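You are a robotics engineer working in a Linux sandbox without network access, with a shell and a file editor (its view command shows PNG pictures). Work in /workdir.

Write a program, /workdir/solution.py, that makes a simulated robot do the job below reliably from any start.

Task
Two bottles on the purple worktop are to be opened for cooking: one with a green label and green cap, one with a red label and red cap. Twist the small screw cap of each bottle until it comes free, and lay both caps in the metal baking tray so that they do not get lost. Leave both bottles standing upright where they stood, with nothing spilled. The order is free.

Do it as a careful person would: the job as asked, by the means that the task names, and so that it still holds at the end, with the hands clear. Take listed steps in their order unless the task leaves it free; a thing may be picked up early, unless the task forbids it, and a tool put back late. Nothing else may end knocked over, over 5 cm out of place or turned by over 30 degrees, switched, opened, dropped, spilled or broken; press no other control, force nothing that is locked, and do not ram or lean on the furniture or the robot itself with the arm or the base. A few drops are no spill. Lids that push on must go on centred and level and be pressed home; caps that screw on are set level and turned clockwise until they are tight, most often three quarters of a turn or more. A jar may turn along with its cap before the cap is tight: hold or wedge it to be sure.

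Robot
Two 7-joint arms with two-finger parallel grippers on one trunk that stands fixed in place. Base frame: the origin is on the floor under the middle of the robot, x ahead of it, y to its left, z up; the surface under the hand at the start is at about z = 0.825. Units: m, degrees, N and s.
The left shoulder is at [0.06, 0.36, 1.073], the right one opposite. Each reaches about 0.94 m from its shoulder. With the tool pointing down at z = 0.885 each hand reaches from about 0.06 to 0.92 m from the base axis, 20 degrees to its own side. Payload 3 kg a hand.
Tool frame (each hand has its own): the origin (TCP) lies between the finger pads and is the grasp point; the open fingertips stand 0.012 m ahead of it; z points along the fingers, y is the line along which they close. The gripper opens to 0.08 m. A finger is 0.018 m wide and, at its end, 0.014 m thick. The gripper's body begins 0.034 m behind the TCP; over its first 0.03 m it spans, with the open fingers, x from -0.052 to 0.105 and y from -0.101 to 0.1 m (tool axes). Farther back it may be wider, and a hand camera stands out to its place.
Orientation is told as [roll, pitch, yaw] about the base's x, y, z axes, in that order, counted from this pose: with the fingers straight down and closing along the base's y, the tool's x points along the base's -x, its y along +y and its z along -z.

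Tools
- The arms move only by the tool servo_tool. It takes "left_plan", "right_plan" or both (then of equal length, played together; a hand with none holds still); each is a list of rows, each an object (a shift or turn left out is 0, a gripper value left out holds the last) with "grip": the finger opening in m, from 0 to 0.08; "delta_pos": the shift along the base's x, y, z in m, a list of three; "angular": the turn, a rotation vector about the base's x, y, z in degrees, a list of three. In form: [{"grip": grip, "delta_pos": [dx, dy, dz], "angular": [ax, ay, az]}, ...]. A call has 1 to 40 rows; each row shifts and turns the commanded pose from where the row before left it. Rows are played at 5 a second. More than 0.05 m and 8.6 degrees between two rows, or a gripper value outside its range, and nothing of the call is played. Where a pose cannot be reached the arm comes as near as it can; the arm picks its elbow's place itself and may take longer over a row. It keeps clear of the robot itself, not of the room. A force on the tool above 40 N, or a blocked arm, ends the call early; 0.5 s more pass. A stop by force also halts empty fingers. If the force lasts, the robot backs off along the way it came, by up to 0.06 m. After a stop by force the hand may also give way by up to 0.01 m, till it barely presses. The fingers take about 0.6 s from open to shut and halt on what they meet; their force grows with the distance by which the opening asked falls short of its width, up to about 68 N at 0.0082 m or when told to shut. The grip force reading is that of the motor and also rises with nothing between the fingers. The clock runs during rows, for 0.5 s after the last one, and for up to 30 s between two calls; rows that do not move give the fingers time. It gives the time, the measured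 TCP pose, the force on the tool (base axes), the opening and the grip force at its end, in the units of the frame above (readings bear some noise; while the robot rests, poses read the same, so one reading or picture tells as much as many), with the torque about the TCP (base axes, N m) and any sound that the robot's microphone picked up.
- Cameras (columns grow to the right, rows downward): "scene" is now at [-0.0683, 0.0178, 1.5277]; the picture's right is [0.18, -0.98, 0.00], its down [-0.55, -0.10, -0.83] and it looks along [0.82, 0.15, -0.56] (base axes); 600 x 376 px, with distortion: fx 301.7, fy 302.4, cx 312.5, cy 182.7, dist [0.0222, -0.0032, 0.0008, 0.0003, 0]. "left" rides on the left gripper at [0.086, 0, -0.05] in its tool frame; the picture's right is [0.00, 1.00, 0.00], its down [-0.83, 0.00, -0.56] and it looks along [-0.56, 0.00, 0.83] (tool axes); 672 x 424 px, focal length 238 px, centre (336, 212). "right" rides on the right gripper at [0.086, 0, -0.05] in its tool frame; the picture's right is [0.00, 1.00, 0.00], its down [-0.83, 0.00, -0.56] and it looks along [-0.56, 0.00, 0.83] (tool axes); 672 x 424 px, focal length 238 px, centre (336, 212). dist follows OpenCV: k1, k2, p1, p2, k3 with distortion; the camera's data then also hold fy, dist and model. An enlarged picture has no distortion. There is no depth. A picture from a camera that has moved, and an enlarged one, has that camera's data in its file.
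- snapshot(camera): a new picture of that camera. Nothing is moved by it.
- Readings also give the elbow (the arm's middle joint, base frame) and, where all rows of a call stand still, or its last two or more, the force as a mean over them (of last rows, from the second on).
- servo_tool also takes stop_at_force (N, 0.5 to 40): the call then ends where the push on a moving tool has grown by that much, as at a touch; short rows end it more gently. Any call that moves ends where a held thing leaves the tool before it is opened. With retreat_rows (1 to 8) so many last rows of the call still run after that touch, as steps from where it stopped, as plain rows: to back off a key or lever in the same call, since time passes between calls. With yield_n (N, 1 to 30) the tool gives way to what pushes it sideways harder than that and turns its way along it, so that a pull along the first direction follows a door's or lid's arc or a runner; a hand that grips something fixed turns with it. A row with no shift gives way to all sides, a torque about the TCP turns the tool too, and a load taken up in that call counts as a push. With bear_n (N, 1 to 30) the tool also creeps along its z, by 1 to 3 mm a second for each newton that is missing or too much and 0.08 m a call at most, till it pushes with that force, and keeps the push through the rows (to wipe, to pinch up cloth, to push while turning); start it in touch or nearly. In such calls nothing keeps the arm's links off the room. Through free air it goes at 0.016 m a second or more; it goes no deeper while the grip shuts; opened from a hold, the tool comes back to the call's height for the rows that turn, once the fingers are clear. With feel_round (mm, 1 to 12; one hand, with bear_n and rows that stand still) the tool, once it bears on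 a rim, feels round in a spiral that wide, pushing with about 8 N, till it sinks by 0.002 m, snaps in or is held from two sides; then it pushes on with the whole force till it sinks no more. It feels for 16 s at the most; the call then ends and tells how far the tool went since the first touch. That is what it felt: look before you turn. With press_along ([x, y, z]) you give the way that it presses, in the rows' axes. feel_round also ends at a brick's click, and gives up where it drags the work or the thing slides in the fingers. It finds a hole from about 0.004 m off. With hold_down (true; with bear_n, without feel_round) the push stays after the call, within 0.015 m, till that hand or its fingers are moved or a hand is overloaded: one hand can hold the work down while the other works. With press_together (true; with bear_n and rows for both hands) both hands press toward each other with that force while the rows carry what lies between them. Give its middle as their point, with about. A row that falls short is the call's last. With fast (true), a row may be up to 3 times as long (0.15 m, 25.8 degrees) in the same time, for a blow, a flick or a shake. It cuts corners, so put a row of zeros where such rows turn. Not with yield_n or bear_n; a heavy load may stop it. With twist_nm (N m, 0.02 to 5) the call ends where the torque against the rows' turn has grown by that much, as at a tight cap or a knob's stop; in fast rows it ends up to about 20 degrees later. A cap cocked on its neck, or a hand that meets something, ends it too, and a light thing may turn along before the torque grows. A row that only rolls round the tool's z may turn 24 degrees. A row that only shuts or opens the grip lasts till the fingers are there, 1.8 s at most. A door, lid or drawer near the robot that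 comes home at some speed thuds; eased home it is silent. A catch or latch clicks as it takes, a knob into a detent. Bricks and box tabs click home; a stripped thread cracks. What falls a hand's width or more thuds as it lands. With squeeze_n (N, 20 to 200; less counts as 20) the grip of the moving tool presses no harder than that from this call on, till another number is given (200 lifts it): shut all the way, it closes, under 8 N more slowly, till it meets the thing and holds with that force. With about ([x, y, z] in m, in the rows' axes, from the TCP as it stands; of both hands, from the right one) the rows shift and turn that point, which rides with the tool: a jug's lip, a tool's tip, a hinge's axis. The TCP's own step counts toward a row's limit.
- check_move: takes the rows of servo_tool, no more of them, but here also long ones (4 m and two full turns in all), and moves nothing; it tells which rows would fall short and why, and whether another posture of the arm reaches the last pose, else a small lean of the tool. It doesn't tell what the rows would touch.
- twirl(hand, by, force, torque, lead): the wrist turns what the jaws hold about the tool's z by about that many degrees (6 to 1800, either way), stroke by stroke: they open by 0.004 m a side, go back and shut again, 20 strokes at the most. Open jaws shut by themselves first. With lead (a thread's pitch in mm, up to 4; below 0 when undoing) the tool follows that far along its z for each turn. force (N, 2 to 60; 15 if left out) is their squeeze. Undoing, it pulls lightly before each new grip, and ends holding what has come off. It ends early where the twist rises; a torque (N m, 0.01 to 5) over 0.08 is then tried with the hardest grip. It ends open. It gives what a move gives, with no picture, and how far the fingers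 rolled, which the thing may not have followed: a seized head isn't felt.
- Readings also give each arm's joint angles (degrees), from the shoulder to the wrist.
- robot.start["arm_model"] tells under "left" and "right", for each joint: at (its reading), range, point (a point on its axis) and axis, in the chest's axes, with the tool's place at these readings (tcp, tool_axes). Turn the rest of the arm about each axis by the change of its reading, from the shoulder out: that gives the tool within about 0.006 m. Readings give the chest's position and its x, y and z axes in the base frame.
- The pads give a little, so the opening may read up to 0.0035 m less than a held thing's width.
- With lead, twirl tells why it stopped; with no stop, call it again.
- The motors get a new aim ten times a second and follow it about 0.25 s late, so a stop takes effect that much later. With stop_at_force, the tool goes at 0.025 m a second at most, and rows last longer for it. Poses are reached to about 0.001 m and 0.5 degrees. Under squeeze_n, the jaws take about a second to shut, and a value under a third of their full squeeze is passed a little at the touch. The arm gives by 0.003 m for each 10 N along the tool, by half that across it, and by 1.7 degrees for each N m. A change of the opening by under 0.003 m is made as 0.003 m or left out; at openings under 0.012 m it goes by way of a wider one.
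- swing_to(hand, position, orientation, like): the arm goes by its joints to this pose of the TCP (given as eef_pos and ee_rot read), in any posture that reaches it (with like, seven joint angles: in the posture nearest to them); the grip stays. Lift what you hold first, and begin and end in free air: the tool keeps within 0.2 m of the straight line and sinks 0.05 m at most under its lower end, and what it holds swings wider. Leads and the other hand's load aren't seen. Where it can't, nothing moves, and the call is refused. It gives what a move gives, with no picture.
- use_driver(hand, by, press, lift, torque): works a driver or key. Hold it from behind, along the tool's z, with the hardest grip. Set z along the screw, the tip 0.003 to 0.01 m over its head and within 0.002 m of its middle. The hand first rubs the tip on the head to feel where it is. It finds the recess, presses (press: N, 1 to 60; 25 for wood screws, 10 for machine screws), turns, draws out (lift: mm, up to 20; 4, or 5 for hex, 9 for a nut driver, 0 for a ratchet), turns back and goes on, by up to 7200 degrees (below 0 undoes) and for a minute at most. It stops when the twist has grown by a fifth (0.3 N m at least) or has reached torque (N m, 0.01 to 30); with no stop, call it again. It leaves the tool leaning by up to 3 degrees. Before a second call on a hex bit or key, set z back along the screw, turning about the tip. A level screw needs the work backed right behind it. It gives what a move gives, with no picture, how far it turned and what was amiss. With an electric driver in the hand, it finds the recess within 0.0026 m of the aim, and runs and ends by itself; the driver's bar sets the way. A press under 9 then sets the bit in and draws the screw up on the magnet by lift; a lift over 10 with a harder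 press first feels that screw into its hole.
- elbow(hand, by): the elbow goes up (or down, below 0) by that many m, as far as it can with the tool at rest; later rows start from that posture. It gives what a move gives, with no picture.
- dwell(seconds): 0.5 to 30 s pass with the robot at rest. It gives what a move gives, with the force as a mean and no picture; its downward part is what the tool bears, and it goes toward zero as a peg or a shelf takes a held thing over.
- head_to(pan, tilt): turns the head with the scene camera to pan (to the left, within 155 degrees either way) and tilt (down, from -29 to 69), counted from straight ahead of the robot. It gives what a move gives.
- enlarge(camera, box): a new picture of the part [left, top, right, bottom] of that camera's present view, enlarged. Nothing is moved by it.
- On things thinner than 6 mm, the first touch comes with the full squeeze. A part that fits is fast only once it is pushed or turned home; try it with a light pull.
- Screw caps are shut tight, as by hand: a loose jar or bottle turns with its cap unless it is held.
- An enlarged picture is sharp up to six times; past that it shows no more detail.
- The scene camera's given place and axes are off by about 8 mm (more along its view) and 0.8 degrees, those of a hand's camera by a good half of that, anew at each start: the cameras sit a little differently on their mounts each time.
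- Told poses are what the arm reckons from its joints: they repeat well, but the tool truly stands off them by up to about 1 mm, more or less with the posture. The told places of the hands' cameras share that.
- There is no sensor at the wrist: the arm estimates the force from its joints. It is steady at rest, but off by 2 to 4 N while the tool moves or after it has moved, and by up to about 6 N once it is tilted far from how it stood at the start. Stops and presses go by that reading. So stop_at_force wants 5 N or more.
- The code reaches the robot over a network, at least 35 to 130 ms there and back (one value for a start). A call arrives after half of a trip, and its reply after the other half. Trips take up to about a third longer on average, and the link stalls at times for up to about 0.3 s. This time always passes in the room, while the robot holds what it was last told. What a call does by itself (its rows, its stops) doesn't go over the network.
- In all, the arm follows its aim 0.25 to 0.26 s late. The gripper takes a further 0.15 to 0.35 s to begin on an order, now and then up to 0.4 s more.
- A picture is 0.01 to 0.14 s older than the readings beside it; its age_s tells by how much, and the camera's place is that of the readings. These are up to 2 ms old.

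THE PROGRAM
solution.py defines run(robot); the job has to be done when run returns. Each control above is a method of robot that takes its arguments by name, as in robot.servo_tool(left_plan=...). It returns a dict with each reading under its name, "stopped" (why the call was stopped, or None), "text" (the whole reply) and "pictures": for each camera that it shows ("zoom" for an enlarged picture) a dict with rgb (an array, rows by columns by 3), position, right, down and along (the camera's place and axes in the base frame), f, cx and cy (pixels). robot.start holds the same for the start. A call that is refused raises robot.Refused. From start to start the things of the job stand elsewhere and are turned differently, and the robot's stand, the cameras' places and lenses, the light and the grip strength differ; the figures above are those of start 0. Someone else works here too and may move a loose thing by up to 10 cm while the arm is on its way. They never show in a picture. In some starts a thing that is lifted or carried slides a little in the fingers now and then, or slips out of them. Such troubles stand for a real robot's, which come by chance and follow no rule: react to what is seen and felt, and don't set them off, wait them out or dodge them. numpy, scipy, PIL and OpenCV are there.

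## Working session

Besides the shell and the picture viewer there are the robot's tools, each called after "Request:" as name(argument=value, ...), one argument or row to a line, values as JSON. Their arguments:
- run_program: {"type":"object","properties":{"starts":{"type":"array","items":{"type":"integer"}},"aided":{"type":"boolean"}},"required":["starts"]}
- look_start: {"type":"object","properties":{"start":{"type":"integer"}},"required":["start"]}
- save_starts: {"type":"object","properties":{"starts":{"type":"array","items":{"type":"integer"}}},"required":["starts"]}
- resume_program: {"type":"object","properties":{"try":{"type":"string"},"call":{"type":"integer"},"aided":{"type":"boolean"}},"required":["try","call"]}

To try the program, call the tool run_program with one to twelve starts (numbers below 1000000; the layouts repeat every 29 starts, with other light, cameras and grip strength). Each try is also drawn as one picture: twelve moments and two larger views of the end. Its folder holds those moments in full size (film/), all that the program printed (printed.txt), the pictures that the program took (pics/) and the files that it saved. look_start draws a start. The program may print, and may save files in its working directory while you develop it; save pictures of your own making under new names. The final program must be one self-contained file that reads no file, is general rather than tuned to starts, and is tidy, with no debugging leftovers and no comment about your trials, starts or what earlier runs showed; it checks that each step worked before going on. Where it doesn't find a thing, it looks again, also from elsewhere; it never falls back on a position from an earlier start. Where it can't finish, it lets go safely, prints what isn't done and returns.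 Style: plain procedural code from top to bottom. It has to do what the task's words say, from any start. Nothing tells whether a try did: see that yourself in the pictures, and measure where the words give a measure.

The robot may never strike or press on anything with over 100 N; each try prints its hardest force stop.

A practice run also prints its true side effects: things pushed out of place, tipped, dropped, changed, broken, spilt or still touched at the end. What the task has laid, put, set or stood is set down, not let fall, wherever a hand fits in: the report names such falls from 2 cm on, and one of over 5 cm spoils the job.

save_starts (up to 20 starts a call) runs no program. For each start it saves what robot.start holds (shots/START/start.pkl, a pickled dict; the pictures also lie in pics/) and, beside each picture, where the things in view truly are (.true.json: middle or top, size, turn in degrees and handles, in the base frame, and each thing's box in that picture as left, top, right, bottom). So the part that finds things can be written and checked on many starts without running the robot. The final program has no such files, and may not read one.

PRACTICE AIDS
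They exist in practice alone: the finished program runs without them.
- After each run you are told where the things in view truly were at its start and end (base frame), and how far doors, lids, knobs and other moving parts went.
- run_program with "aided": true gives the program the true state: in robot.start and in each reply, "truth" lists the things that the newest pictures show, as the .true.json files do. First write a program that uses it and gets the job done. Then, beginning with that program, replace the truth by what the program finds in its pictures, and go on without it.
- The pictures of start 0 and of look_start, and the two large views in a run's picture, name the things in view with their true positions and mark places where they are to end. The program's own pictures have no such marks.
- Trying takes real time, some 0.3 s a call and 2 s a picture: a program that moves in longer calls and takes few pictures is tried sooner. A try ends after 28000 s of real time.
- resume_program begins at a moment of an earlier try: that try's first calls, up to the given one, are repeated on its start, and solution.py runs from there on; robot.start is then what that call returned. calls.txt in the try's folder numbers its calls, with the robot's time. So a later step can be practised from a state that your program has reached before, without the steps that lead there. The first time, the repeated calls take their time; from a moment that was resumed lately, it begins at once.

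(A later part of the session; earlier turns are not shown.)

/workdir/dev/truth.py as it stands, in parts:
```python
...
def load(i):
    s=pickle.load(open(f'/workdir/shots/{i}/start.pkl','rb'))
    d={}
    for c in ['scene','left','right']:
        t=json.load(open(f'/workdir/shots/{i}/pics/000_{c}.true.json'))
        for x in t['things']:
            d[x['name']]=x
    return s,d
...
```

View /workdir/dev/m0.png

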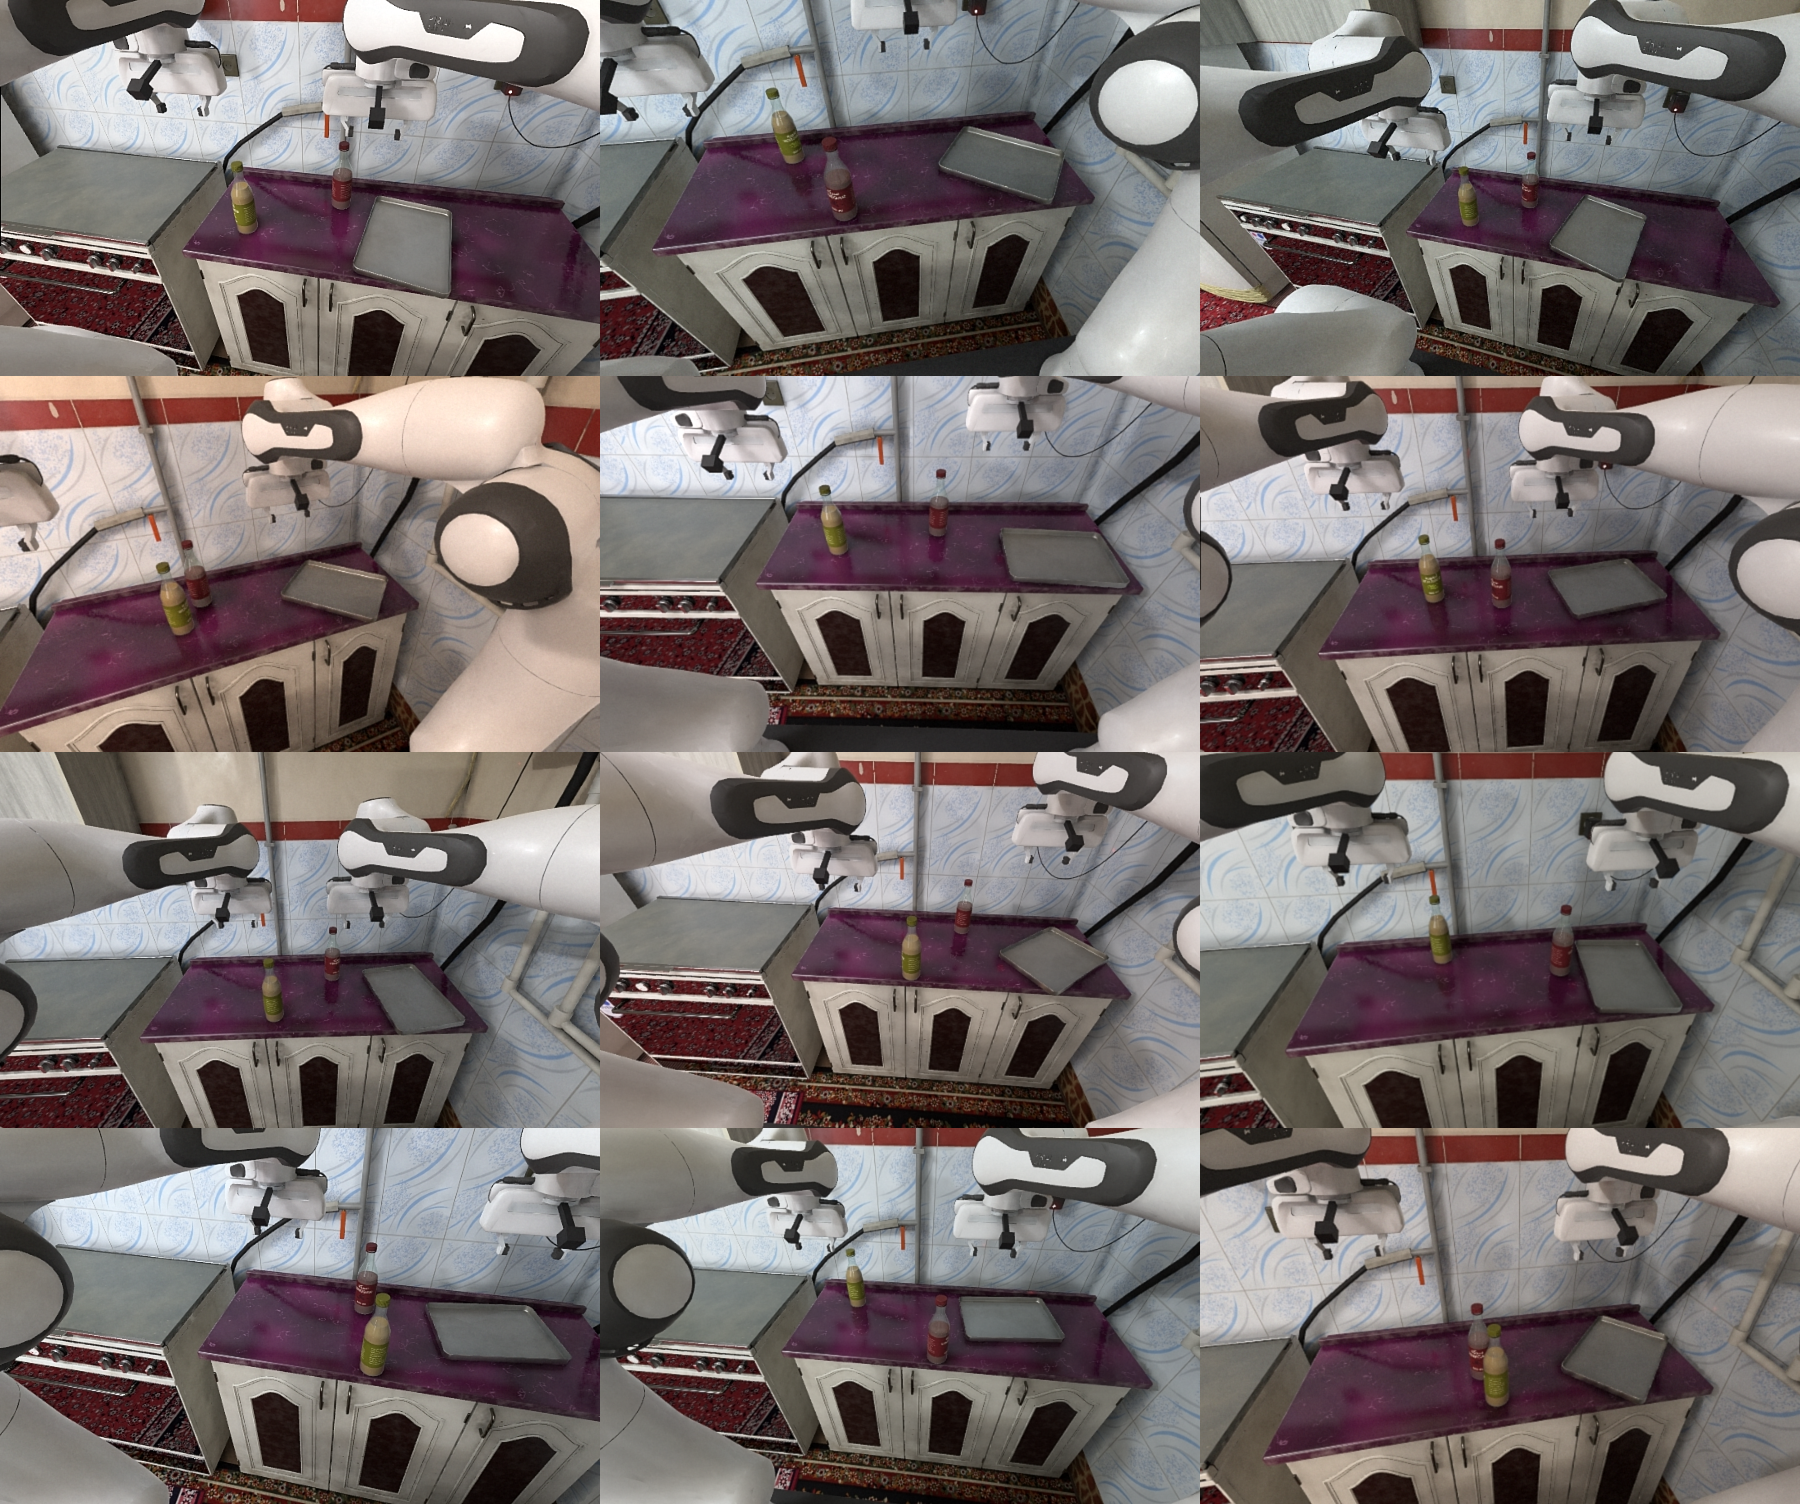

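View /workdir/dev/m1.png

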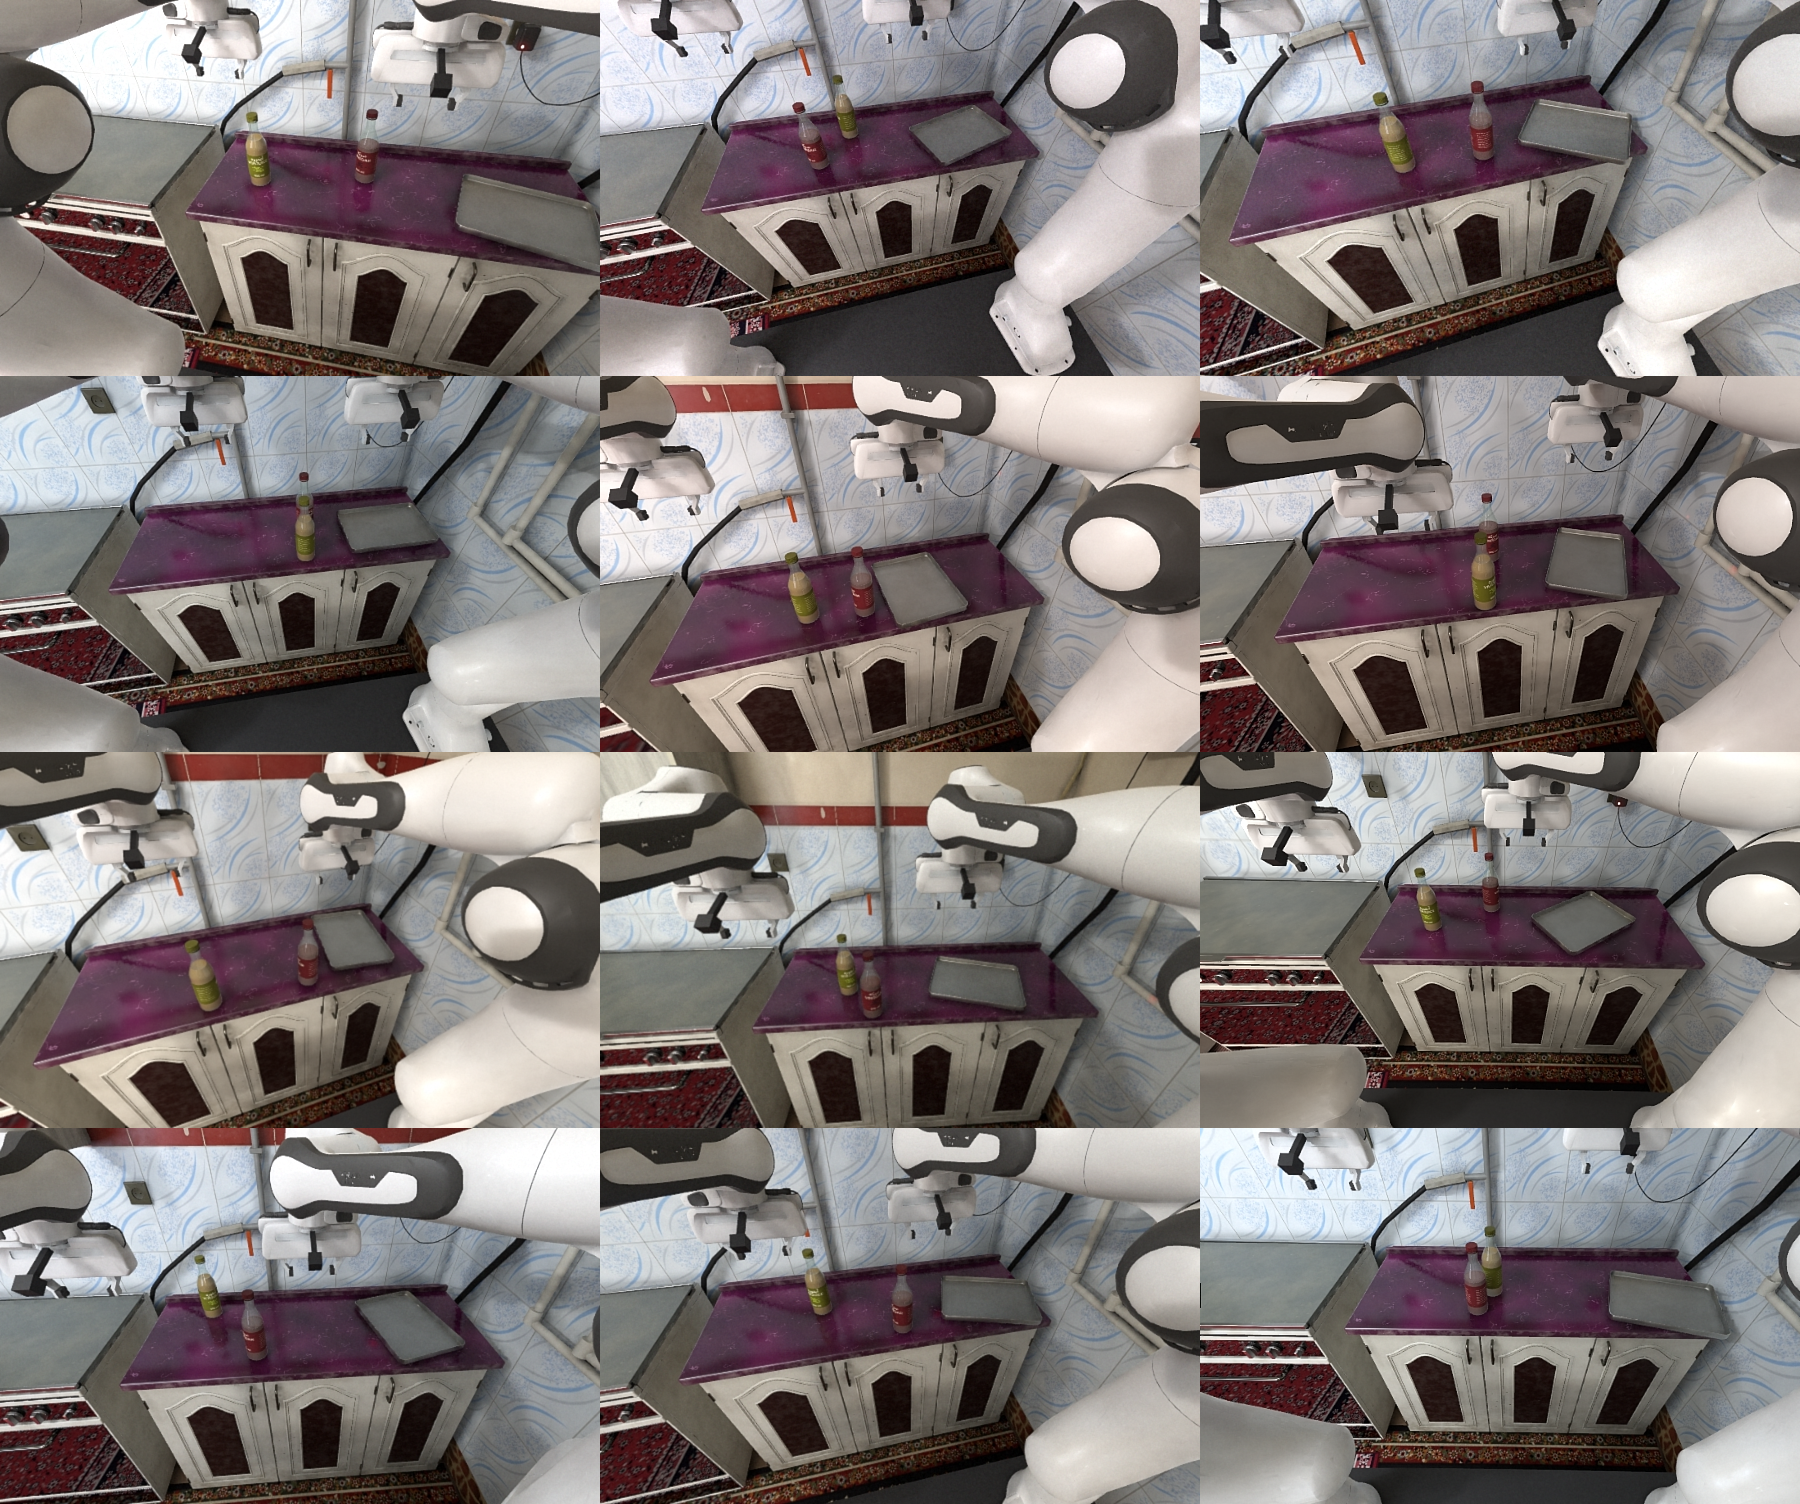

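```bash
cd /workdir; ls . dev
```

```text
.:
dev
pics
shots
start0

dev:
m0.png
m1.png
m2.png
truth.py
```

```bash
cd /workdir; cat > dev/base.py <<'E'
import numpy as np, cv2, time, pickle
from scipy.spatial.transform import Rotation as Rot
R0 = np.diag([-1.0, 1.0, -1.0])
def pose(r, hand):
    return np.array(r[hand+'_eef_pos'],float), Rot.from_euler('xyz', r[hand+'_ee_rot'], degrees=True).as_matrix() @ R0
def rpy(R):
    return Rot.from_matrix(R @ R0).as_euler('xyz', degrees=True).tolist()
def side_R(az, dip, cam_up):
    a, d = np.radians(az), np.radians(dip)
    z = np.array([np.cos(a)*np.cos(d), np.sin(a)*np.cos(d), -np.sin(d)])
    y = np.array([-np.sin(a), np.cos(a), 0.0]) * (-1 if cam_up else 1)
    return np.column_stack([np.cross(y, z), y, z])
def rows_to(p0, R0_, p1, R1, step=0.03, ang=6.0, grip=None):
    rv = Rot.from_matrix(R1 @ R0_.T).as_rotvec(degrees=True)
    n = max(1, int(np.ceil(max(np.linalg.norm(p1-p0)/step, np.linalg.norm(rv)/ang))))
    row = {'delta_pos': ((p1-p0)/n).tolist(), 'angular': (rv/n).tolist()}
    if grip is not None: row['grip'] = grip
    return [dict(row) for _ in range(n)]
def brief(r, hand):
    return f"t={r['time_s']} pos={r[hand+'_eef_pos']} rot={r[hand+'_ee_rot']} F={r[hand+'_contact_force']} M={r[hand+'_moment']} w={r[hand+'_grip_width']} gf={r[hand+'_gripper_force']} q={r[hand+'_joint angles']} stopped={r['stopped']}"
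def extra(r):
    return [l for l in r['text'].split('\n') if not l.startswith(('left_','right_','chest','head pan','time_s'))]
def move(robot, r, hand, p, R=None, step=0.03, ang=6.0, grip=None, **kw):
    p0, Rc = pose(r, hand)
    rows = rows_to(p0, Rc, np.array(p,float), Rc if R is None else R, step, ang, grip)
    for i in range(0, len(rows), 40):
        r = robot.servo_tool(**{hand+'_plan': rows[i:i+40]}, **kw)
        if r['stopped']: break
    return r
def truth(r, name):
    return [t for t in r['truth'] if t['name']==name]
E
cat dev/base.py > solution.py; cat >> solution.py <<'E'
def run(robot):
    r = robot.start
    print(r['truth'])
    z = robot.enlarge(camera='scene', box=[200,150,300,245]); print(z.keys(), z['text'], {k:v for k,v in z['pictures']['zoom'].items() if k!='rgb'}, z['pictures']['zoom']['rgb'].shape)
    r = move(robot, r, 'right', [0.40,-0.35,1.28])
    print(r.keys(), list(r['pictures'].keys()) if 'pictures' in r else None); print(r['text'])
    for cam_up in (True, False):
        R = side_R(0, 20, cam_up)
        try:
            r = robot.swing_to(hand='left', position=[0.45,0.38,1.15], orientation=rpy(R))
            print(brief(r,'left'), extra(r))
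        except robot.Refused as e:
            print('refused', e)
            continue
        R = side_R(0, -5 if cam_up else 34, cam_up)
        r = move(robot, r, 'left', [0.47,0.38,0.96 if cam_up else 1.03], R)
        print(brief(r,'left'), extra(r))
        s = robot.snapshot(camera='left'); print(s['text'])
        s = robot.enlarge(camera='left', box=[186,0,486,424])
        s = robot.snapshot(camera='scene')
        r = move(robot, r, 'left', [0.45,0.38,1.2])
    for pan,tilt in [(-50,20),(0,5),(45,20)]:
        r = robot.head_to(pan=pan, tilt=tilt); print(r['text'][-300:], list(r.get('pictures',{}).keys()))
    c = robot.check_move(left_plan=[{'delta_pos':[0.6,0,0]}]); print(c)
E
```

```text
(no output)
```

Request:
run_program(
  starts=[0],
  aided=true,
)

```text
start 0: the program ran to its end; ended at 24 s after 18 calls; force stops 0; side effects: none; picture: runs/003_start0/film.png
truly, at the start (base frame, m): verjuice bottle middle [0.63, 0.381, 0.949], turned -153.0 degrees; baking tray middle [0.663, -0.138, 0.837], turned 170.0 degrees; vinegar bottle middle [0.813, 0.086, 0.949], turned 74.0 degrees; lid middle [0.63, 0.381, 1.068], turned -153.0 degrees; lid middle [0.813, 0.086, 1.068], turned 74.0 degrees
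truly, at the end (base frame, m): verjuice bottle middle [0.63, 0.381, 0.949], turned -153.0 degrees; baking tray middle [0.663, -0.138, 0.837], turned 170.0 degrees; vinegar bottle middle [0.813, 0.086, 0.949], turned 74.0 degrees; lid middle [0.63, 0.381, 1.068], turned -153.0 degrees; heater adapter cord middle [0.788, -0.559, 1.296]
truly, parts that move: oven knob turns from 0 (shut) to 210 (open) degrees: 0 at the start, 0 to 0 on the way, 0 at the end
the tool's z of: [280.0, -50.0]"]
taken
t=15.4 pos=[0.45, 0.3799, 1.1499] rot=[0.7, -69.9, -0.5] F=[-1.0, 0.4, -0.4] M=[0.01, -0.11, 0.16] w=0.08 gf=0.0 q=[-24.2, -54.2, 32.7, 164.2, 124.0, 14.0, -101.5] stopped=None []
t=16.9 pos=[0.4694, 0.3796, 1.0294] rot=[-0.6, -56.3, 0.4] F=[-1.3, 0.3, -0.6] M=[-0.04, -0.17, 0.15] w=0.08 gf=0.1 q=[-37.3, -37.8, 46.8, 162.1, 134.1, 17.5, -111.4] stopped=None ["left joints allow a turn about the tool's z of: [140.0, -280.0]"]
taken
, 0.13, -0.02]
right_grip_width: 0.08
right_gripper_force: 0.0
right_joint angles: [23.6, -38.8, -13.9, 122.5, -8.7, 95.4, 11.8]
right_elbow: [-0.0559, -0.432, 1.37]
chest position: [0.0001, -0.0001, 1.073]
chest axes: [[1.0, 0.0, 0.0], [0.0, 1.0, 0.0], [0.0, 0.0, 1.0]]
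head pan, tilt: [-49.9, 20.0] []
13, 0.12, -0.03]
right_grip_width: 0.08
right_gripper_force: 0.0
right_joint angles: [23.6, -38.8, -13.9, 122.5, -8.7, 95.4, 11.8]
right_elbow: [-0.0559, -0.432, 1.37]
chest position: [0.0001, -0.0001, 1.073]
chest axes: [[1.0, 0.0, 0.0], [0.0, 1.0, 0.0], [0.0, 0.0, 1.0]]
head pan, tilt: [-0.1, 5.1] []
3, 0.12, -0.03]
right_grip_width: 0.08
right_gripper_force: 0.2
right_joint angles: [23.6, -38.8, -13.9, 122.5, -8.7, 95.4, 11.8]
right_elbow: [-0.0559, -0.432, 1.37]
chest position: [0.0001, -0.0001, 1.073]
chest axes: [[1.0, 0.0, 0.0], [0.0, 1.0, 0.0], [0.0, 0.0, 1.0]]
head pan, tilt: [44.9, 19.9] []
{'stopped': None, 'text': 'left hand would fall short: row 1 (row 1: the arm is stretched; short by 0.071 m and 0.0 degrees; no clear posture reaches the last pose from here)', 'left hand would fall short': 'row 1 (row 1: the arm is stretched; short by 0.071 m and 0.0 degrees; no clear posture reaches the last pose from here)', 'truth': [{'name': 'verjuice bottle', 'centre': [0.63, 0.381, 0.949], 'size': [0.068, 0.068, 0.248], 'yaw': -153.0, 'tilt': 0, 'foot_top_z': [0.825, 1.073]}, {'name': 'baking tray', 'centre': [0.663, -0.138, 0.837], 'size': [0.36, 0.26, 0.025], 'yaw': 170.0, 'tilt': 0, 'foot_top_z': [0.825, 0.85]}, {'name': 'vinegar bottle', 'centre': [0.813, 0.086, 0.949], 'size': [0.068, 0.068, 0.248], 'yaw': 74.0, 'tilt': 0, 'foot_top_z': [0.825, 1.073]}, {'name': 'lid', 'centre': [0.63, 0.381, 1.068], 'size': [0.034, 0.034, 0.016], 'yaw': -153.0, 'tilt': 0, 'foot_top_z': [1.06, 1.076]}, {'name': 'heater adapter cord', 'centre': [0.788, -0.559, 1.296], 'corners': [[1.05, -0.439, 1.183], [1.05, -0.439, 1.183], [0.63, -0.63, 1.686], [0.63, -0.63, 1.686]], 'top_z': 1.686}], 'pictures': {}}
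```

```bash
cd /workdir/runs/003_start0; ls . pics film; cut -c1-420 printed.txt | head -40; cat calls.txt | cut -c1-200
```

```text
.:
calls.txt
film
film.png
pics
printed.txt
solution.py

film:
00_0s.png
01_7s.png
02_7s.png
03_9s.png
04_9s.png
05_15s.png
06_15s.png
07_17s.png
08_17s.png
09_22s.png
10_22s.png
11_24s.png

pics:
000_left.json
000_left.png
000_right.json
000_right.png
000_scene.json
000_scene.png
001_zoom.json
001_zoom.png
006_left.json
006_left.png
007_zoom.json
007_zoom.png
008_scene.json
008_scene.png
013_left.json
013_left.png
014_zoom.json
014_zoom.png
015_scene.json
015_scene.png
[{'name': 'verjuice bottle', 'centre': [0.63, 0.381, 0.949], 'size': [0.068, 0.068, 0.248], 'yaw': -153.0, 'tilt': 0, 'foot_top_z': [0.825, 1.073]}, {'name': 'baking tray', 'centre': [0.663, -0.138, 0.837], 'size': [0.36, 0.26, 0.025], 'yaw': 170.0, 'tilt': 0, 'foot_top_z': [0.825, 0.85]}, {'name': 'vinegar bottle', 'centre': [0.813, 0.086, 0.949], 'size': [0.068, 0.068, 0.248], 'yaw': 74.0, 'tilt': 0, 'foot_top_z': 
dict_keys(['stopped', 'text', '3.98 times; it has an f, cx and cy of its own', 'truth', 'pictures']) 3.98 times; it has an f, cx and cy of its own {'position': array([-0.0683,  0.0178,  1.5277]), 'right': array([ 0.1828, -0.9832,  0.    ]), 'down': array([-0.5486, -0.102 , -0.8298]), 'along': array([ 0.8158,  0.1517, -0.558 ]), 'f': 1200.6, 'cx': 547.9, 'cy': 129.6, 'age_s': 0.105} (377, 600, 3)
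dict_keys(['stopped', 'text', 'time_s', 'left_eef_pos', 'left_ee_rot', 'left_contact_force', 'left_moment', 'left_grip_width', 'left_gripper_force', 'left_joint angles', 'left_elbow', 'right_eef_pos', 'right_ee_rot', 'right_contact_force', 'right_moment', 'right_grip_width', 'right_gripper_force', 'right_joint angles', 'right_elbow', "right joints allow a turn about the tool's z of", 'chest position', 'chest axes', '
time_s: 3.2
left_eef_pos: [0.4568, 0.3882, 1.3078]
left_ee_rot: [0.0, 0.0, 0.0]
left_contact_force: [0.3, -0.2, 0.0]
left_moment: [0.02, 0.04, 0.01]
left_grip_width: 0.08
left_gripper_force: 0.0
left_joint angles: [2.3, -26.0, -4.5, 110.0, -2.0, 96.0, -2.0]
left_elbow: [-0.0041, 0.3691, 1.3932]
right_eef_pos: [0.3994, -0.3497, 1.2799]
right_ee_rot: [0.1, 0.0, 0.1]
right_contact_force: [0.9, 0.9, 0.0]
right_moment: [-0.08, 0.32, 0.05]
right_grip_width: 0.08
right_gripper_force: 0.0
right_joint angles: [23.6, -38.8, -14.0, 122.5, -8.6, 95.3, 11.7]
right_elbow: [-0.0561, -0.4332, 1.3689]
right joints allow a turn about the tool's z of: [210.0, -300.0]
chest position: [0.0002, 0.0002, 1.073]
chest axes: [[1.0, -0.0001, -0.0001], [0.0001, 1.0, -0.0003], [0.0001, 0.0003, 1.0]]
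head pan, tilt: [10.5, 33.9]
t=6.9 pos=[0.4498, 0.3799, 1.1495] rot=[0.4, 70.3, -179.5] F=[-0.6, -1.3, -0.1] M=[-0.02, -0.14, 0.4] w=0.08 gf=0.0 q=[-22.9, -53.4, 31.2, 163.9, 125.9, 13.2, 76.0] stopped=None []
t=8.5 pos=[0.4594, 0.3808, 1.0644] rot=[-0.6, 81.1, 179.4] F=[-0.5, -0.4, 0.0] M=[0.07, -0.08, 0.29] w=0.08 gf=0.0 q=[-48.5, -65.5, 65.2, 173.3, 163.4, 42.2, 67.5] stopped=None ['left hand out of reach, approached as far as the arm can: row 4 (row 4: joint 4, 5 at its end (1 is at the shoulder); short by 0.023 m and 3.0 degrees)', "left joints allow a turn about the tool's z of: [280.0, -50.0]"]
taken
t=15.4 pos=[0.45, 0.3799, 1.1499] rot=[0.7, -69.9, -0.5] F=[-1.0, 0.4, -0.4] M=[0.01, -0.11, 0.16] w=0.08 gf=0.0 q=[-24.2, -54.2, 32.7, 164.2, 124.0, 14.0, -101.5] stopped=None []
t=16.9 pos=[0.4694, 0.3796, 1.0294] rot=[-0.6, -56.3, 0.4] F=[-1.3, 0.3, -0.6] M=[-0.04, -0.17, 0.15] w=0.08 gf=0.1 q=[-37.3, -37.8, 46.8, 162.1, 134.1, 17.5, -111.4] stopped=None ["left joints allow a turn about the tool's z of: [140.0, -280.0]"]
taken
, 0.13, -0.02]
right_grip_width: 0.08
right_gripper_force: 0.0
right_joint angles: [23.6, -38.8, -13.9, 122.5, -8.7, 95.4, 11.8]
right_elbow: [-0.0559, -0.432, 1.37]
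chest position: [0.0001, -0.0001, 1.073]
chest axes: [[1.0, 0.0, 0.0], [0.0, 1.0, 0.0], [0.0, 0.0, 1.0]]
head pan, tilt: [-49.9, 20.0] []
13, 0.12, -0.03]
right_grip_width: 0.08
1 0.1 s enlarge
2 3.2 s servo_tool
3 6.9 s swing_to
4 8.5 s servo_tool
5 8.6 s snapshot
6 8.6 s enlarge
7 8.7 s snapshot
8 10.2 s servo_tool
9 15.4 s swing_to
10 16.9 s servo_tool
11 16.9 s snapshot
12 17.0 s enlarge
13 17.1 s snapshot
14 18.8 s servo_tool
15 20.6 s head_to
16 22.2 s head_to
17 23.8 s head_to
18 23.8 s check_move
```

View /workdir/runs/003_start0/film.png

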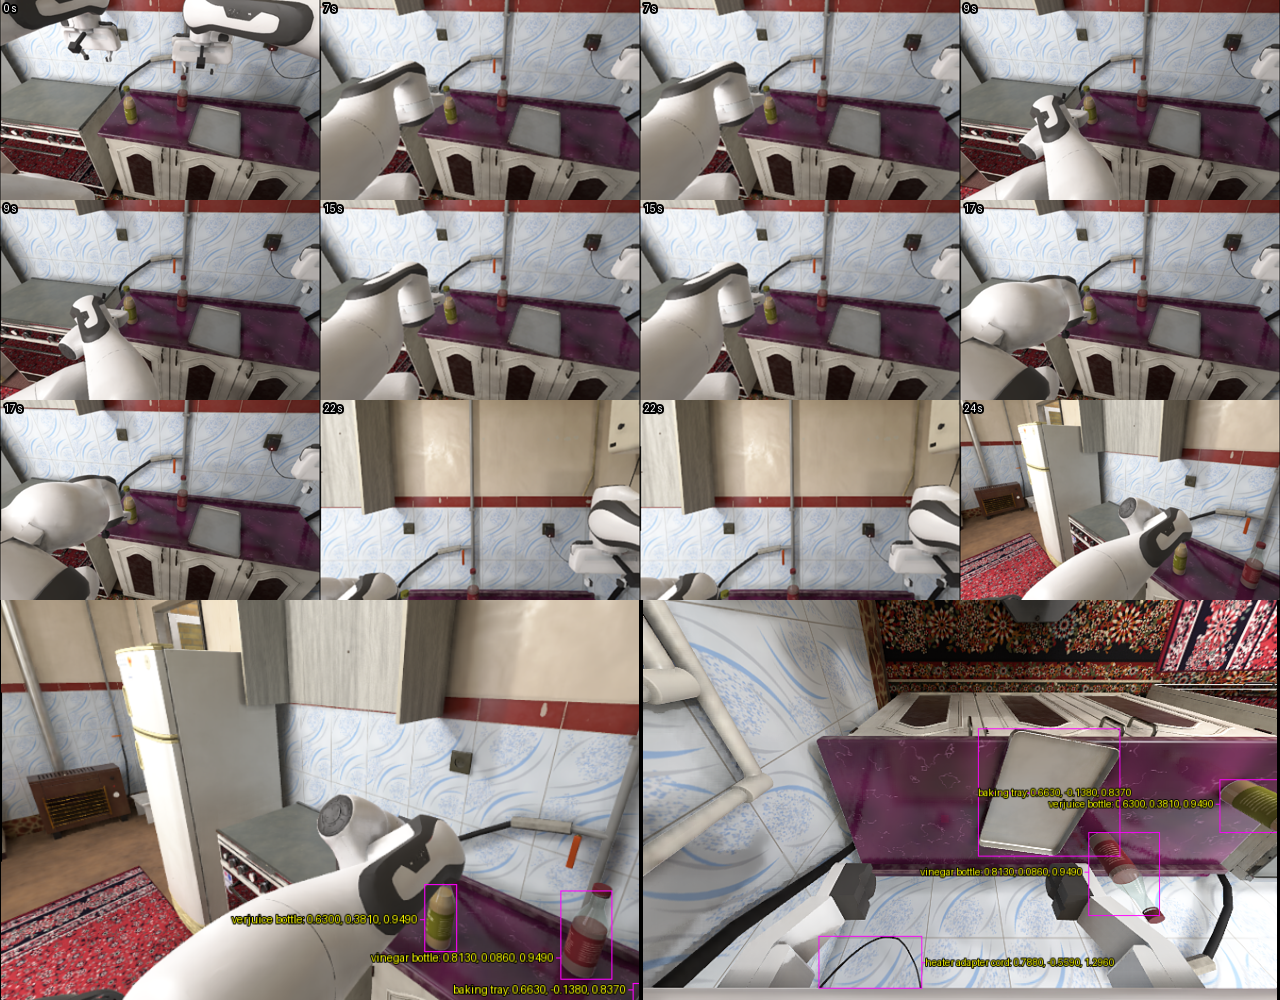

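```bash
cd /workdir/runs/003_start0/pics; python3 -c "
from PIL import Image
ims=[Image.open(f) for f in ['006_left.png','013_left.png','007_zoom.png','014_zoom.png','001_zoom.png']]
print([i.size for i in ims])
im=Image.new('RGB',(1344,424*2+10))
im.paste(ims[0],(0,0)); im.paste(ims[1],(672,0)); 
x=0
for i in ims[2:]:
    im.paste(i,(x,430)); x+=i.size[0]
im.save('/workdir/dev/a.png')
"; cat 007_zoom.json 013_left.json
```

```text
[(672, 424), (672, 424), (672, 424), (672, 424), (600, 377)]
{"position": [0.423, 0.3806, 1.1576], "right": [-0.0017, -1.0, -0.0033], "down": [-0.6839, 0.0035, -0.7296], "along": [0.7296, 0.001, -0.6839], "f": 237.6, "cx": 336.0, "cy": 212.0, "age_s": 0.109}{"position": [0.3799, 0.3799, 0.9859], "right": [0.0025, 1.0, -0.0049], "down": [-0.0089, 0.0049, 0.9999], "along": [1.0, -0.0025, 0.0089], "f": 237.6, "cx": 336.0, "cy": 212.0, "age_s": 0.122}
```

View /workdir/dev/a.png

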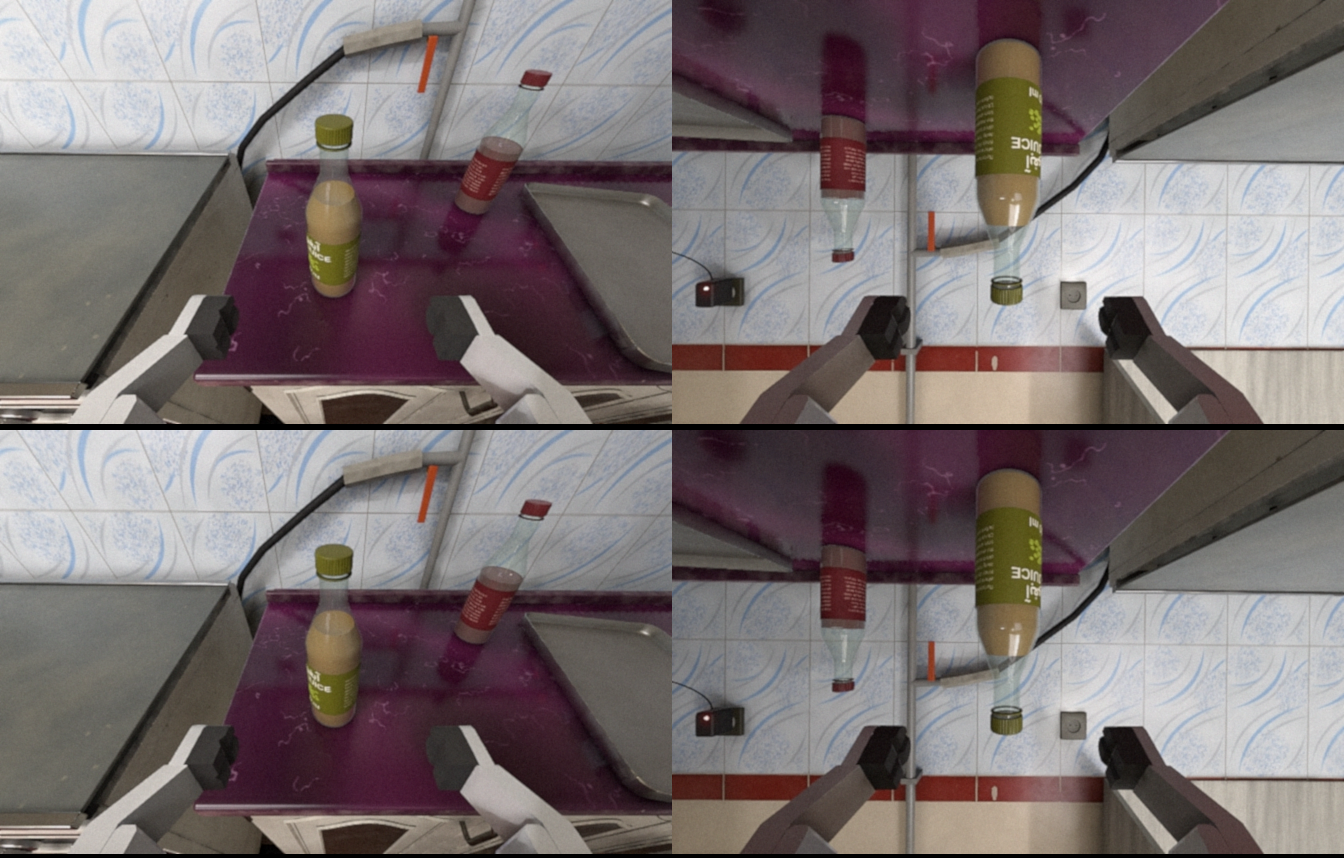

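```bash
cd /workdir/runs/003_start0/pics; python3 -c "
import cv2, json, numpy as np
im=cv2.imread('013_left.png'); c=json.load(open('013_left.json'))
P=np.array(c['position']);Rm=np.array([c['right'],c['down'],c['along']])
s=4000
ys=np.arange(0.381+0.06,0.381-0.06,-1/s); zs=np.arange(1.09,0.81,-1/s)
Y,Z=np.meshgrid(ys,zs); W=np.stack([np.full_like(Y,0.63),Y,Z],-1)-P
C=W@Rm.T; u=c['f']*C[...,0]/C[...,2]+c['cx']-0.5; v=c['f']*C[...,1]/C[...,2]+c['cy']-0.5
o=cv2.remap(im,u.astype('f4'),v.astype('f4'),cv2.INTER_CUBIC)
for z in np.arange(0.825,1.09,0.01):
    r=int((1.09-z)*s); cv2.line(o,(0,r),(40,r),(0,255,255),1); cv2.putText(o,'%.3f'%(z-0.825),(42,r+4),0,0.4,(0,255,255))
for k in range(-4,5):
    x=int((0.06+k*0.01)*s); 
    for r in range(0,o.shape[0],40): cv2.circle(o,(x,r+20),1,(0,0,255),-1)
cv2.imwrite('/workdir/dev/a.png',o)
"
```

```text
(no output)
```

View /workdir/dev/a.png

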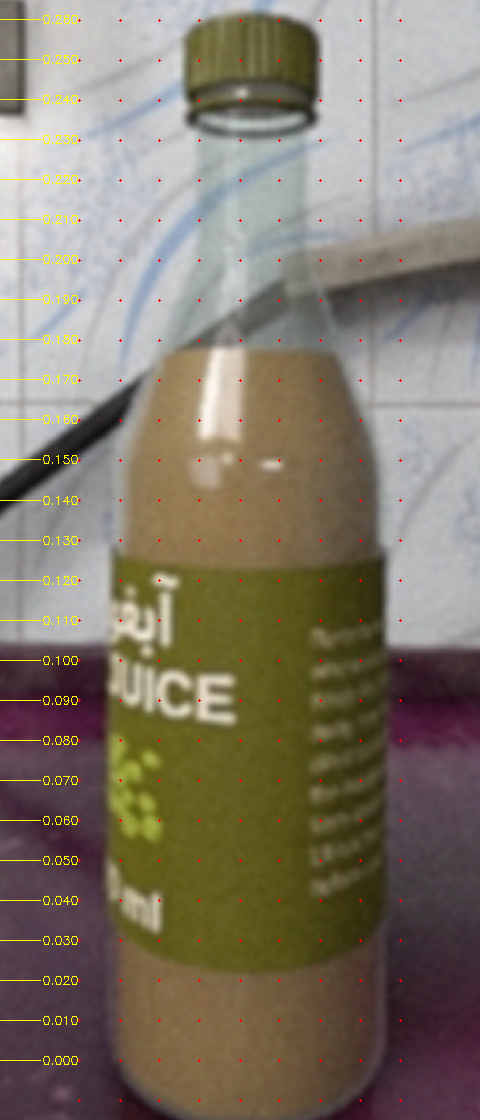

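```bash
cd /workdir; cat > dev/kin.py <<'E'
def arm_from(start, hand):
    m = start['arm_model'][hand]
    axes = np.array(start['chest axes'], float).T
    origin = np.array(start['chest position'], float)
    axis = np.array(m['axis'], float) @ axes.T
    return dict(at=np.array(m['at'], float), lo=np.array(m['range'], float)[:, 0], hi=np.array(m['range'], float)[:, 1],
                point=np.array(m['point']) @ axes.T + origin, axis=axis / np.linalg.norm(axis, axis=1, keepdims=True),
                tcp=axes @ np.array(m['tcp']) + origin, R=Rot.from_matrix(axes @ np.array(m['tool_axes']).T).as_matrix())
def forward(arm, q):
    q = np.atleast_2d(q); n = len(q)
    R = np.tile(np.eye(3), (n, 1, 1)); t = np.zeros((n, 3))
    pts = np.empty((n, 7, 3)); axs = np.empty((n, 7, 3))
    d = np.radians(q - arm['at'])
    for j in range(7):
        a, p = arm['axis'][j], arm['point'][j]
        pts[:, j] = R @ p + t; axs[:, j] = R @ a
        K = np.cross(np.eye(3), a)
        R = R @ (np.eye(3) + np.sin(d[:, j])[:, None, None] * K + (1 - np.cos(d[:, j]))[:, None, None] * (K @ K))
        t = pts[:, j] - R @ p
    return R @ arm['tcp'] + t, R @ arm['R'], pts, axs
def inverse(arm, q, p, R, rounds=4, margin=0.0):
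    q = np.array(np.atleast_2d(q), float)
    for k in range(rounds + 1):
        tp, tR, pts, axs = forward(arm, q)
        err = np.concatenate([p - tp, 0.3 * Rot.from_matrix(R @ tR.transpose(0, 2, 1)).as_rotvec()], 1)
        if k == rounds: break
        J = np.concatenate([np.cross(axs, tp[:, None] - pts), 0.3 * axs], 2)
        step = (J @ np.linalg.solve(J.transpose(0, 2, 1) @ J + 1e-4 * np.eye(6), err[..., None]))[..., 0]
        step *= np.minimum(1, 0.5 / (np.abs(step).max(1, keepdims=True) + 1e-9))
        q = np.clip(q + np.degrees(step), arm['lo'] + margin, arm['hi'] - margin)
    return q, np.linalg.norm(err, axis=1)
E
cat > dev/t1.py <<'E'
exec(open('dev/base.py').read()); exec(open('dev/kin.py').read())
np.set_printoptions(precision=3, suppress=True, linewidth=200)
s=pickle.load(open('shots/0/start.pkl','rb'))
L=arm_from(s,'left'); Rr=arm_from(s,'right')
for q,p in [([-22.9, -53.4, 31.2, 163.9, 125.9, 13.2, 76.0],[0.4498, 0.3799, 1.1495]),([-48.5, -65.5, 65.2, 173.3, 163.4, 42.2, 67.5],[0.4594, 0.3808, 1.0644]),([-37.3, -37.8, 46.8, 162.1, 134.1, 17.5, -111.4],[0.4694, 0.3796, 1.0294])]:
    a=forward(L,q); print(a[0]-p, rpy(a[1][0]))
# emulate
def emu(arm,q,p1,R1,n):
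    p0,Ra,_,_=forward(arm,q); rv=Rot.from_matrix(R1@Ra[0].T).as_rotvec()
    for k in range(1,n+1):
        q,e=inverse(arm,q,p0+(p1-p0)*k/n,Rot.from_rotvec(rv*k/n).as_matrix()@Ra[0])
    return q,e
print(emu(Rr,Rr['at'],np.array([0.4,-0.35,1.28]),R0,12),[23.6, -38.8, -14.0, 122.5, -8.6, 95.3, 11.7])
print(emu(L,[-24.2, -54.2, 32.7, 164.2, 124.0, 14.0, -101.5],np.array([0.47,0.38,1.03]),side_R(0,34,False),4),[-37.3, -37.8, 46.8, 162.1, 134.1, 17.5, -111.4])
rng=np.random.default_rng(0)
for p,az,dip in [([0.63,0.046,0.955],-30,15),([0.63,0.046,0.955],-60,15),([0.85,0.1,0.955],-18,15),([0.6,0.37,0.955],-30,15)]:
    t=time.time()
    q,e=inverse(L,rng.uniform(L['lo'],L['hi'],(400,7)),np.array(p),side_R(az,dip,False),40,3)
    q=q[(e<1e-3)&(np.abs(q[:,0])<100)]; _,_,pts,_=forward(L,q)
    o=np.argsort(q[:,6]); print(p,az,dip,len(q),time.time()-t)
    for i in o[::max(1,len(o)//14)]: print('  ',np.round(q[i]),'elbow',pts[i,3],'wrist',pts[i,4])
E
python3 dev/t1.py
```

```text
[[-0.     0.    -0.001]] [0.45847037283814646, 70.20245498567448, -179.42962840549578]
[[-0.  0.  0.]] [-1.1055940681365422, 81.05329682488106, 178.9163387114054]
[[ 0. -0. -0.]] [-0.46488598858482594, -56.20744484247449, 0.28187590538110296]
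(array([[ 24.099, -38.715, -14.269, 122.358,  -8.904,  95.426,  12.031]]), array([0.])) [23.6, -38.8, -14.0, 122.5, -8.6, 95.3, 11.7]
(array([[ -37.554,  -37.91 ,   47.139,  161.95 ,  133.36 ,   17.23 , -110.617]]), array([0.])) [-37.3, -37.8, 46.8, 162.1, 134.1, 17.5, -111.4]
[0.63, 0.046, 0.955] -30 15 0 0.06269407272338867
[0.63, 0.046, 0.955] -60 15 133 0.05730128288269043
   [ -45.   67.   79.  112.  135.    4. -206.] elbow [0.328 0.512 1.182] wrist [0.574 0.221 1.085]
   [ -37.   42.   65.  119.  122.   23. -173.] elbow [0.295 0.441 1.285] wrist [0.532 0.194 1.093]
   [ -26.   31.   52.  121.  123.   32. -164.] elbow [0.274 0.392 1.318] wrist [0.52  0.188 1.09 ]
   [  -8.   23.   32.  123.  125.   41. -157.] elbow [0.253 0.343 1.336] wrist [0.511 0.184 1.087]
   [  48.   22.  -28.  125.  131.   55. -146.] elbow [0.211 0.247 1.34 ] wrist [0.496 0.178 1.079]
   [  78.   35.  -59.  127.  138.   67. -135.] elbow [0.173 0.164 1.309] wrist [0.484 0.174 1.068]
   [  85.   43.  -67.  128.  142.   73. -129.] elbow [0.155 0.127 1.281] wrist [0.478 0.173 1.062]
   [ -88.  -56.  106.  130.  149.   80. -120.] elbow [0.132 0.083 1.23 ] wrist [0.47  0.171 1.052]
   [ -85.  -68.  102.  131.  156.   85. -112.] elbow [0.114 0.055 1.176] wrist [0.464 0.171 1.041]
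   [ -83.  -76.  100.  131.  160.   88. -107.] elbow [0.104 0.043 1.138] wrist [0.46  0.171 1.033]
   [ -83.  -77.  100.  131.  161.   88. -106.] elbow [0.103 0.042 1.132] wrist [0.46  0.171 1.032]
   [ -83.  -77.  100.  131.  161.   88. -106.] elbow [0.103 0.042 1.132] wrist [0.46  0.171 1.032]
   [-46.  77.  74. 132. -11. -23. -72.] elbow [0.334 0.531 1.12 ] wrist [0.454 0.183 0.983]
   [ -52.   96.   76.  113. -131.    5.   31.] elbow [0.316 0.555 1.02 ] wrist [0.56  0.259 0.936]
   [ -47.   84.   75.  106. -161.   -2.   72.] elbow [0.333 0.538 1.083] wrist [0.599 0.267 0.982]
[0.85, 0.1, 0.955] -18 15 0 0.0673973560333252
[0.6, 0.37, 0.955] -30 15 115 0.07009458541870117
   [ -93.   59.   83.  135.  137.   12. -206.] elbow [0.128 0.639 1.228] wrist [0.464 0.493 1.085]
   [  92.  -30. -102.  141.  126.   33. -175.] elbow [0.146 0.528 1.34 ] wrist [0.442 0.451 1.093]
   [ -60.    9.   49.  144.  128.   49. -160.] elbow [0.165 0.416 1.377] wrist [0.431 0.434 1.089]
   [ -17.    6.    6.  145.  129.   54. -157.] elbow [0.17  0.384 1.38 ] wrist [0.428 0.43  1.087]
   [  11.    6.  -21.  145.  129.   56. -155.] elbow [0.172 0.369 1.38 ] wrist [0.426 0.428 1.086]
   [  49.   10.  -60.  146.  131.   60. -151.] elbow [0.178 0.332 1.376] wrist [0.423 0.423 1.083]
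   [  77.   60.  -84.  151.  152.   90. -120.] elbow [0.2   0.107 1.225] wrist [0.399 0.398 1.052]
   [  80.   74.  -83.  152.  161.   96. -110.] elbow [0.196 0.073 1.149] wrist [0.392 0.394 1.037]
   [  80.   74.  -83.  152.  161.   96. -110.] elbow [0.196 0.073 1.149] wrist [0.392 0.394 1.037]
   [  87.  -84. -100.  153.    6.  -30.  -96.] elbow [0.127 0.679 1.094] wrist [0.385 0.393 1.017]
   [  80.  -96. -107.  133. -142.    9.   38.] elbow [0.085 0.681 1.016] wrist [0.438 0.526 0.941]
   [-100.   96.   73.  133. -143.    9.   38.] elbow [0.085 0.681 1.016] wrist [0.438 0.526 0.941]
   [  81.  -94. -106.  133. -145.    8.   42.] elbow [0.089 0.682 1.027] wrist [0.442 0.53  0.946]
   [ -96.   87.   75.  130. -161.    4.   65.] elbow [0.104 0.683 1.07 ] wrist [0.458 0.544 0.973]
   [  84.  -87. -105.  130. -161.    4.   65.] elbow [0.104 0.683 1.07 ] wrist [0.458 0.544 0.973]
```

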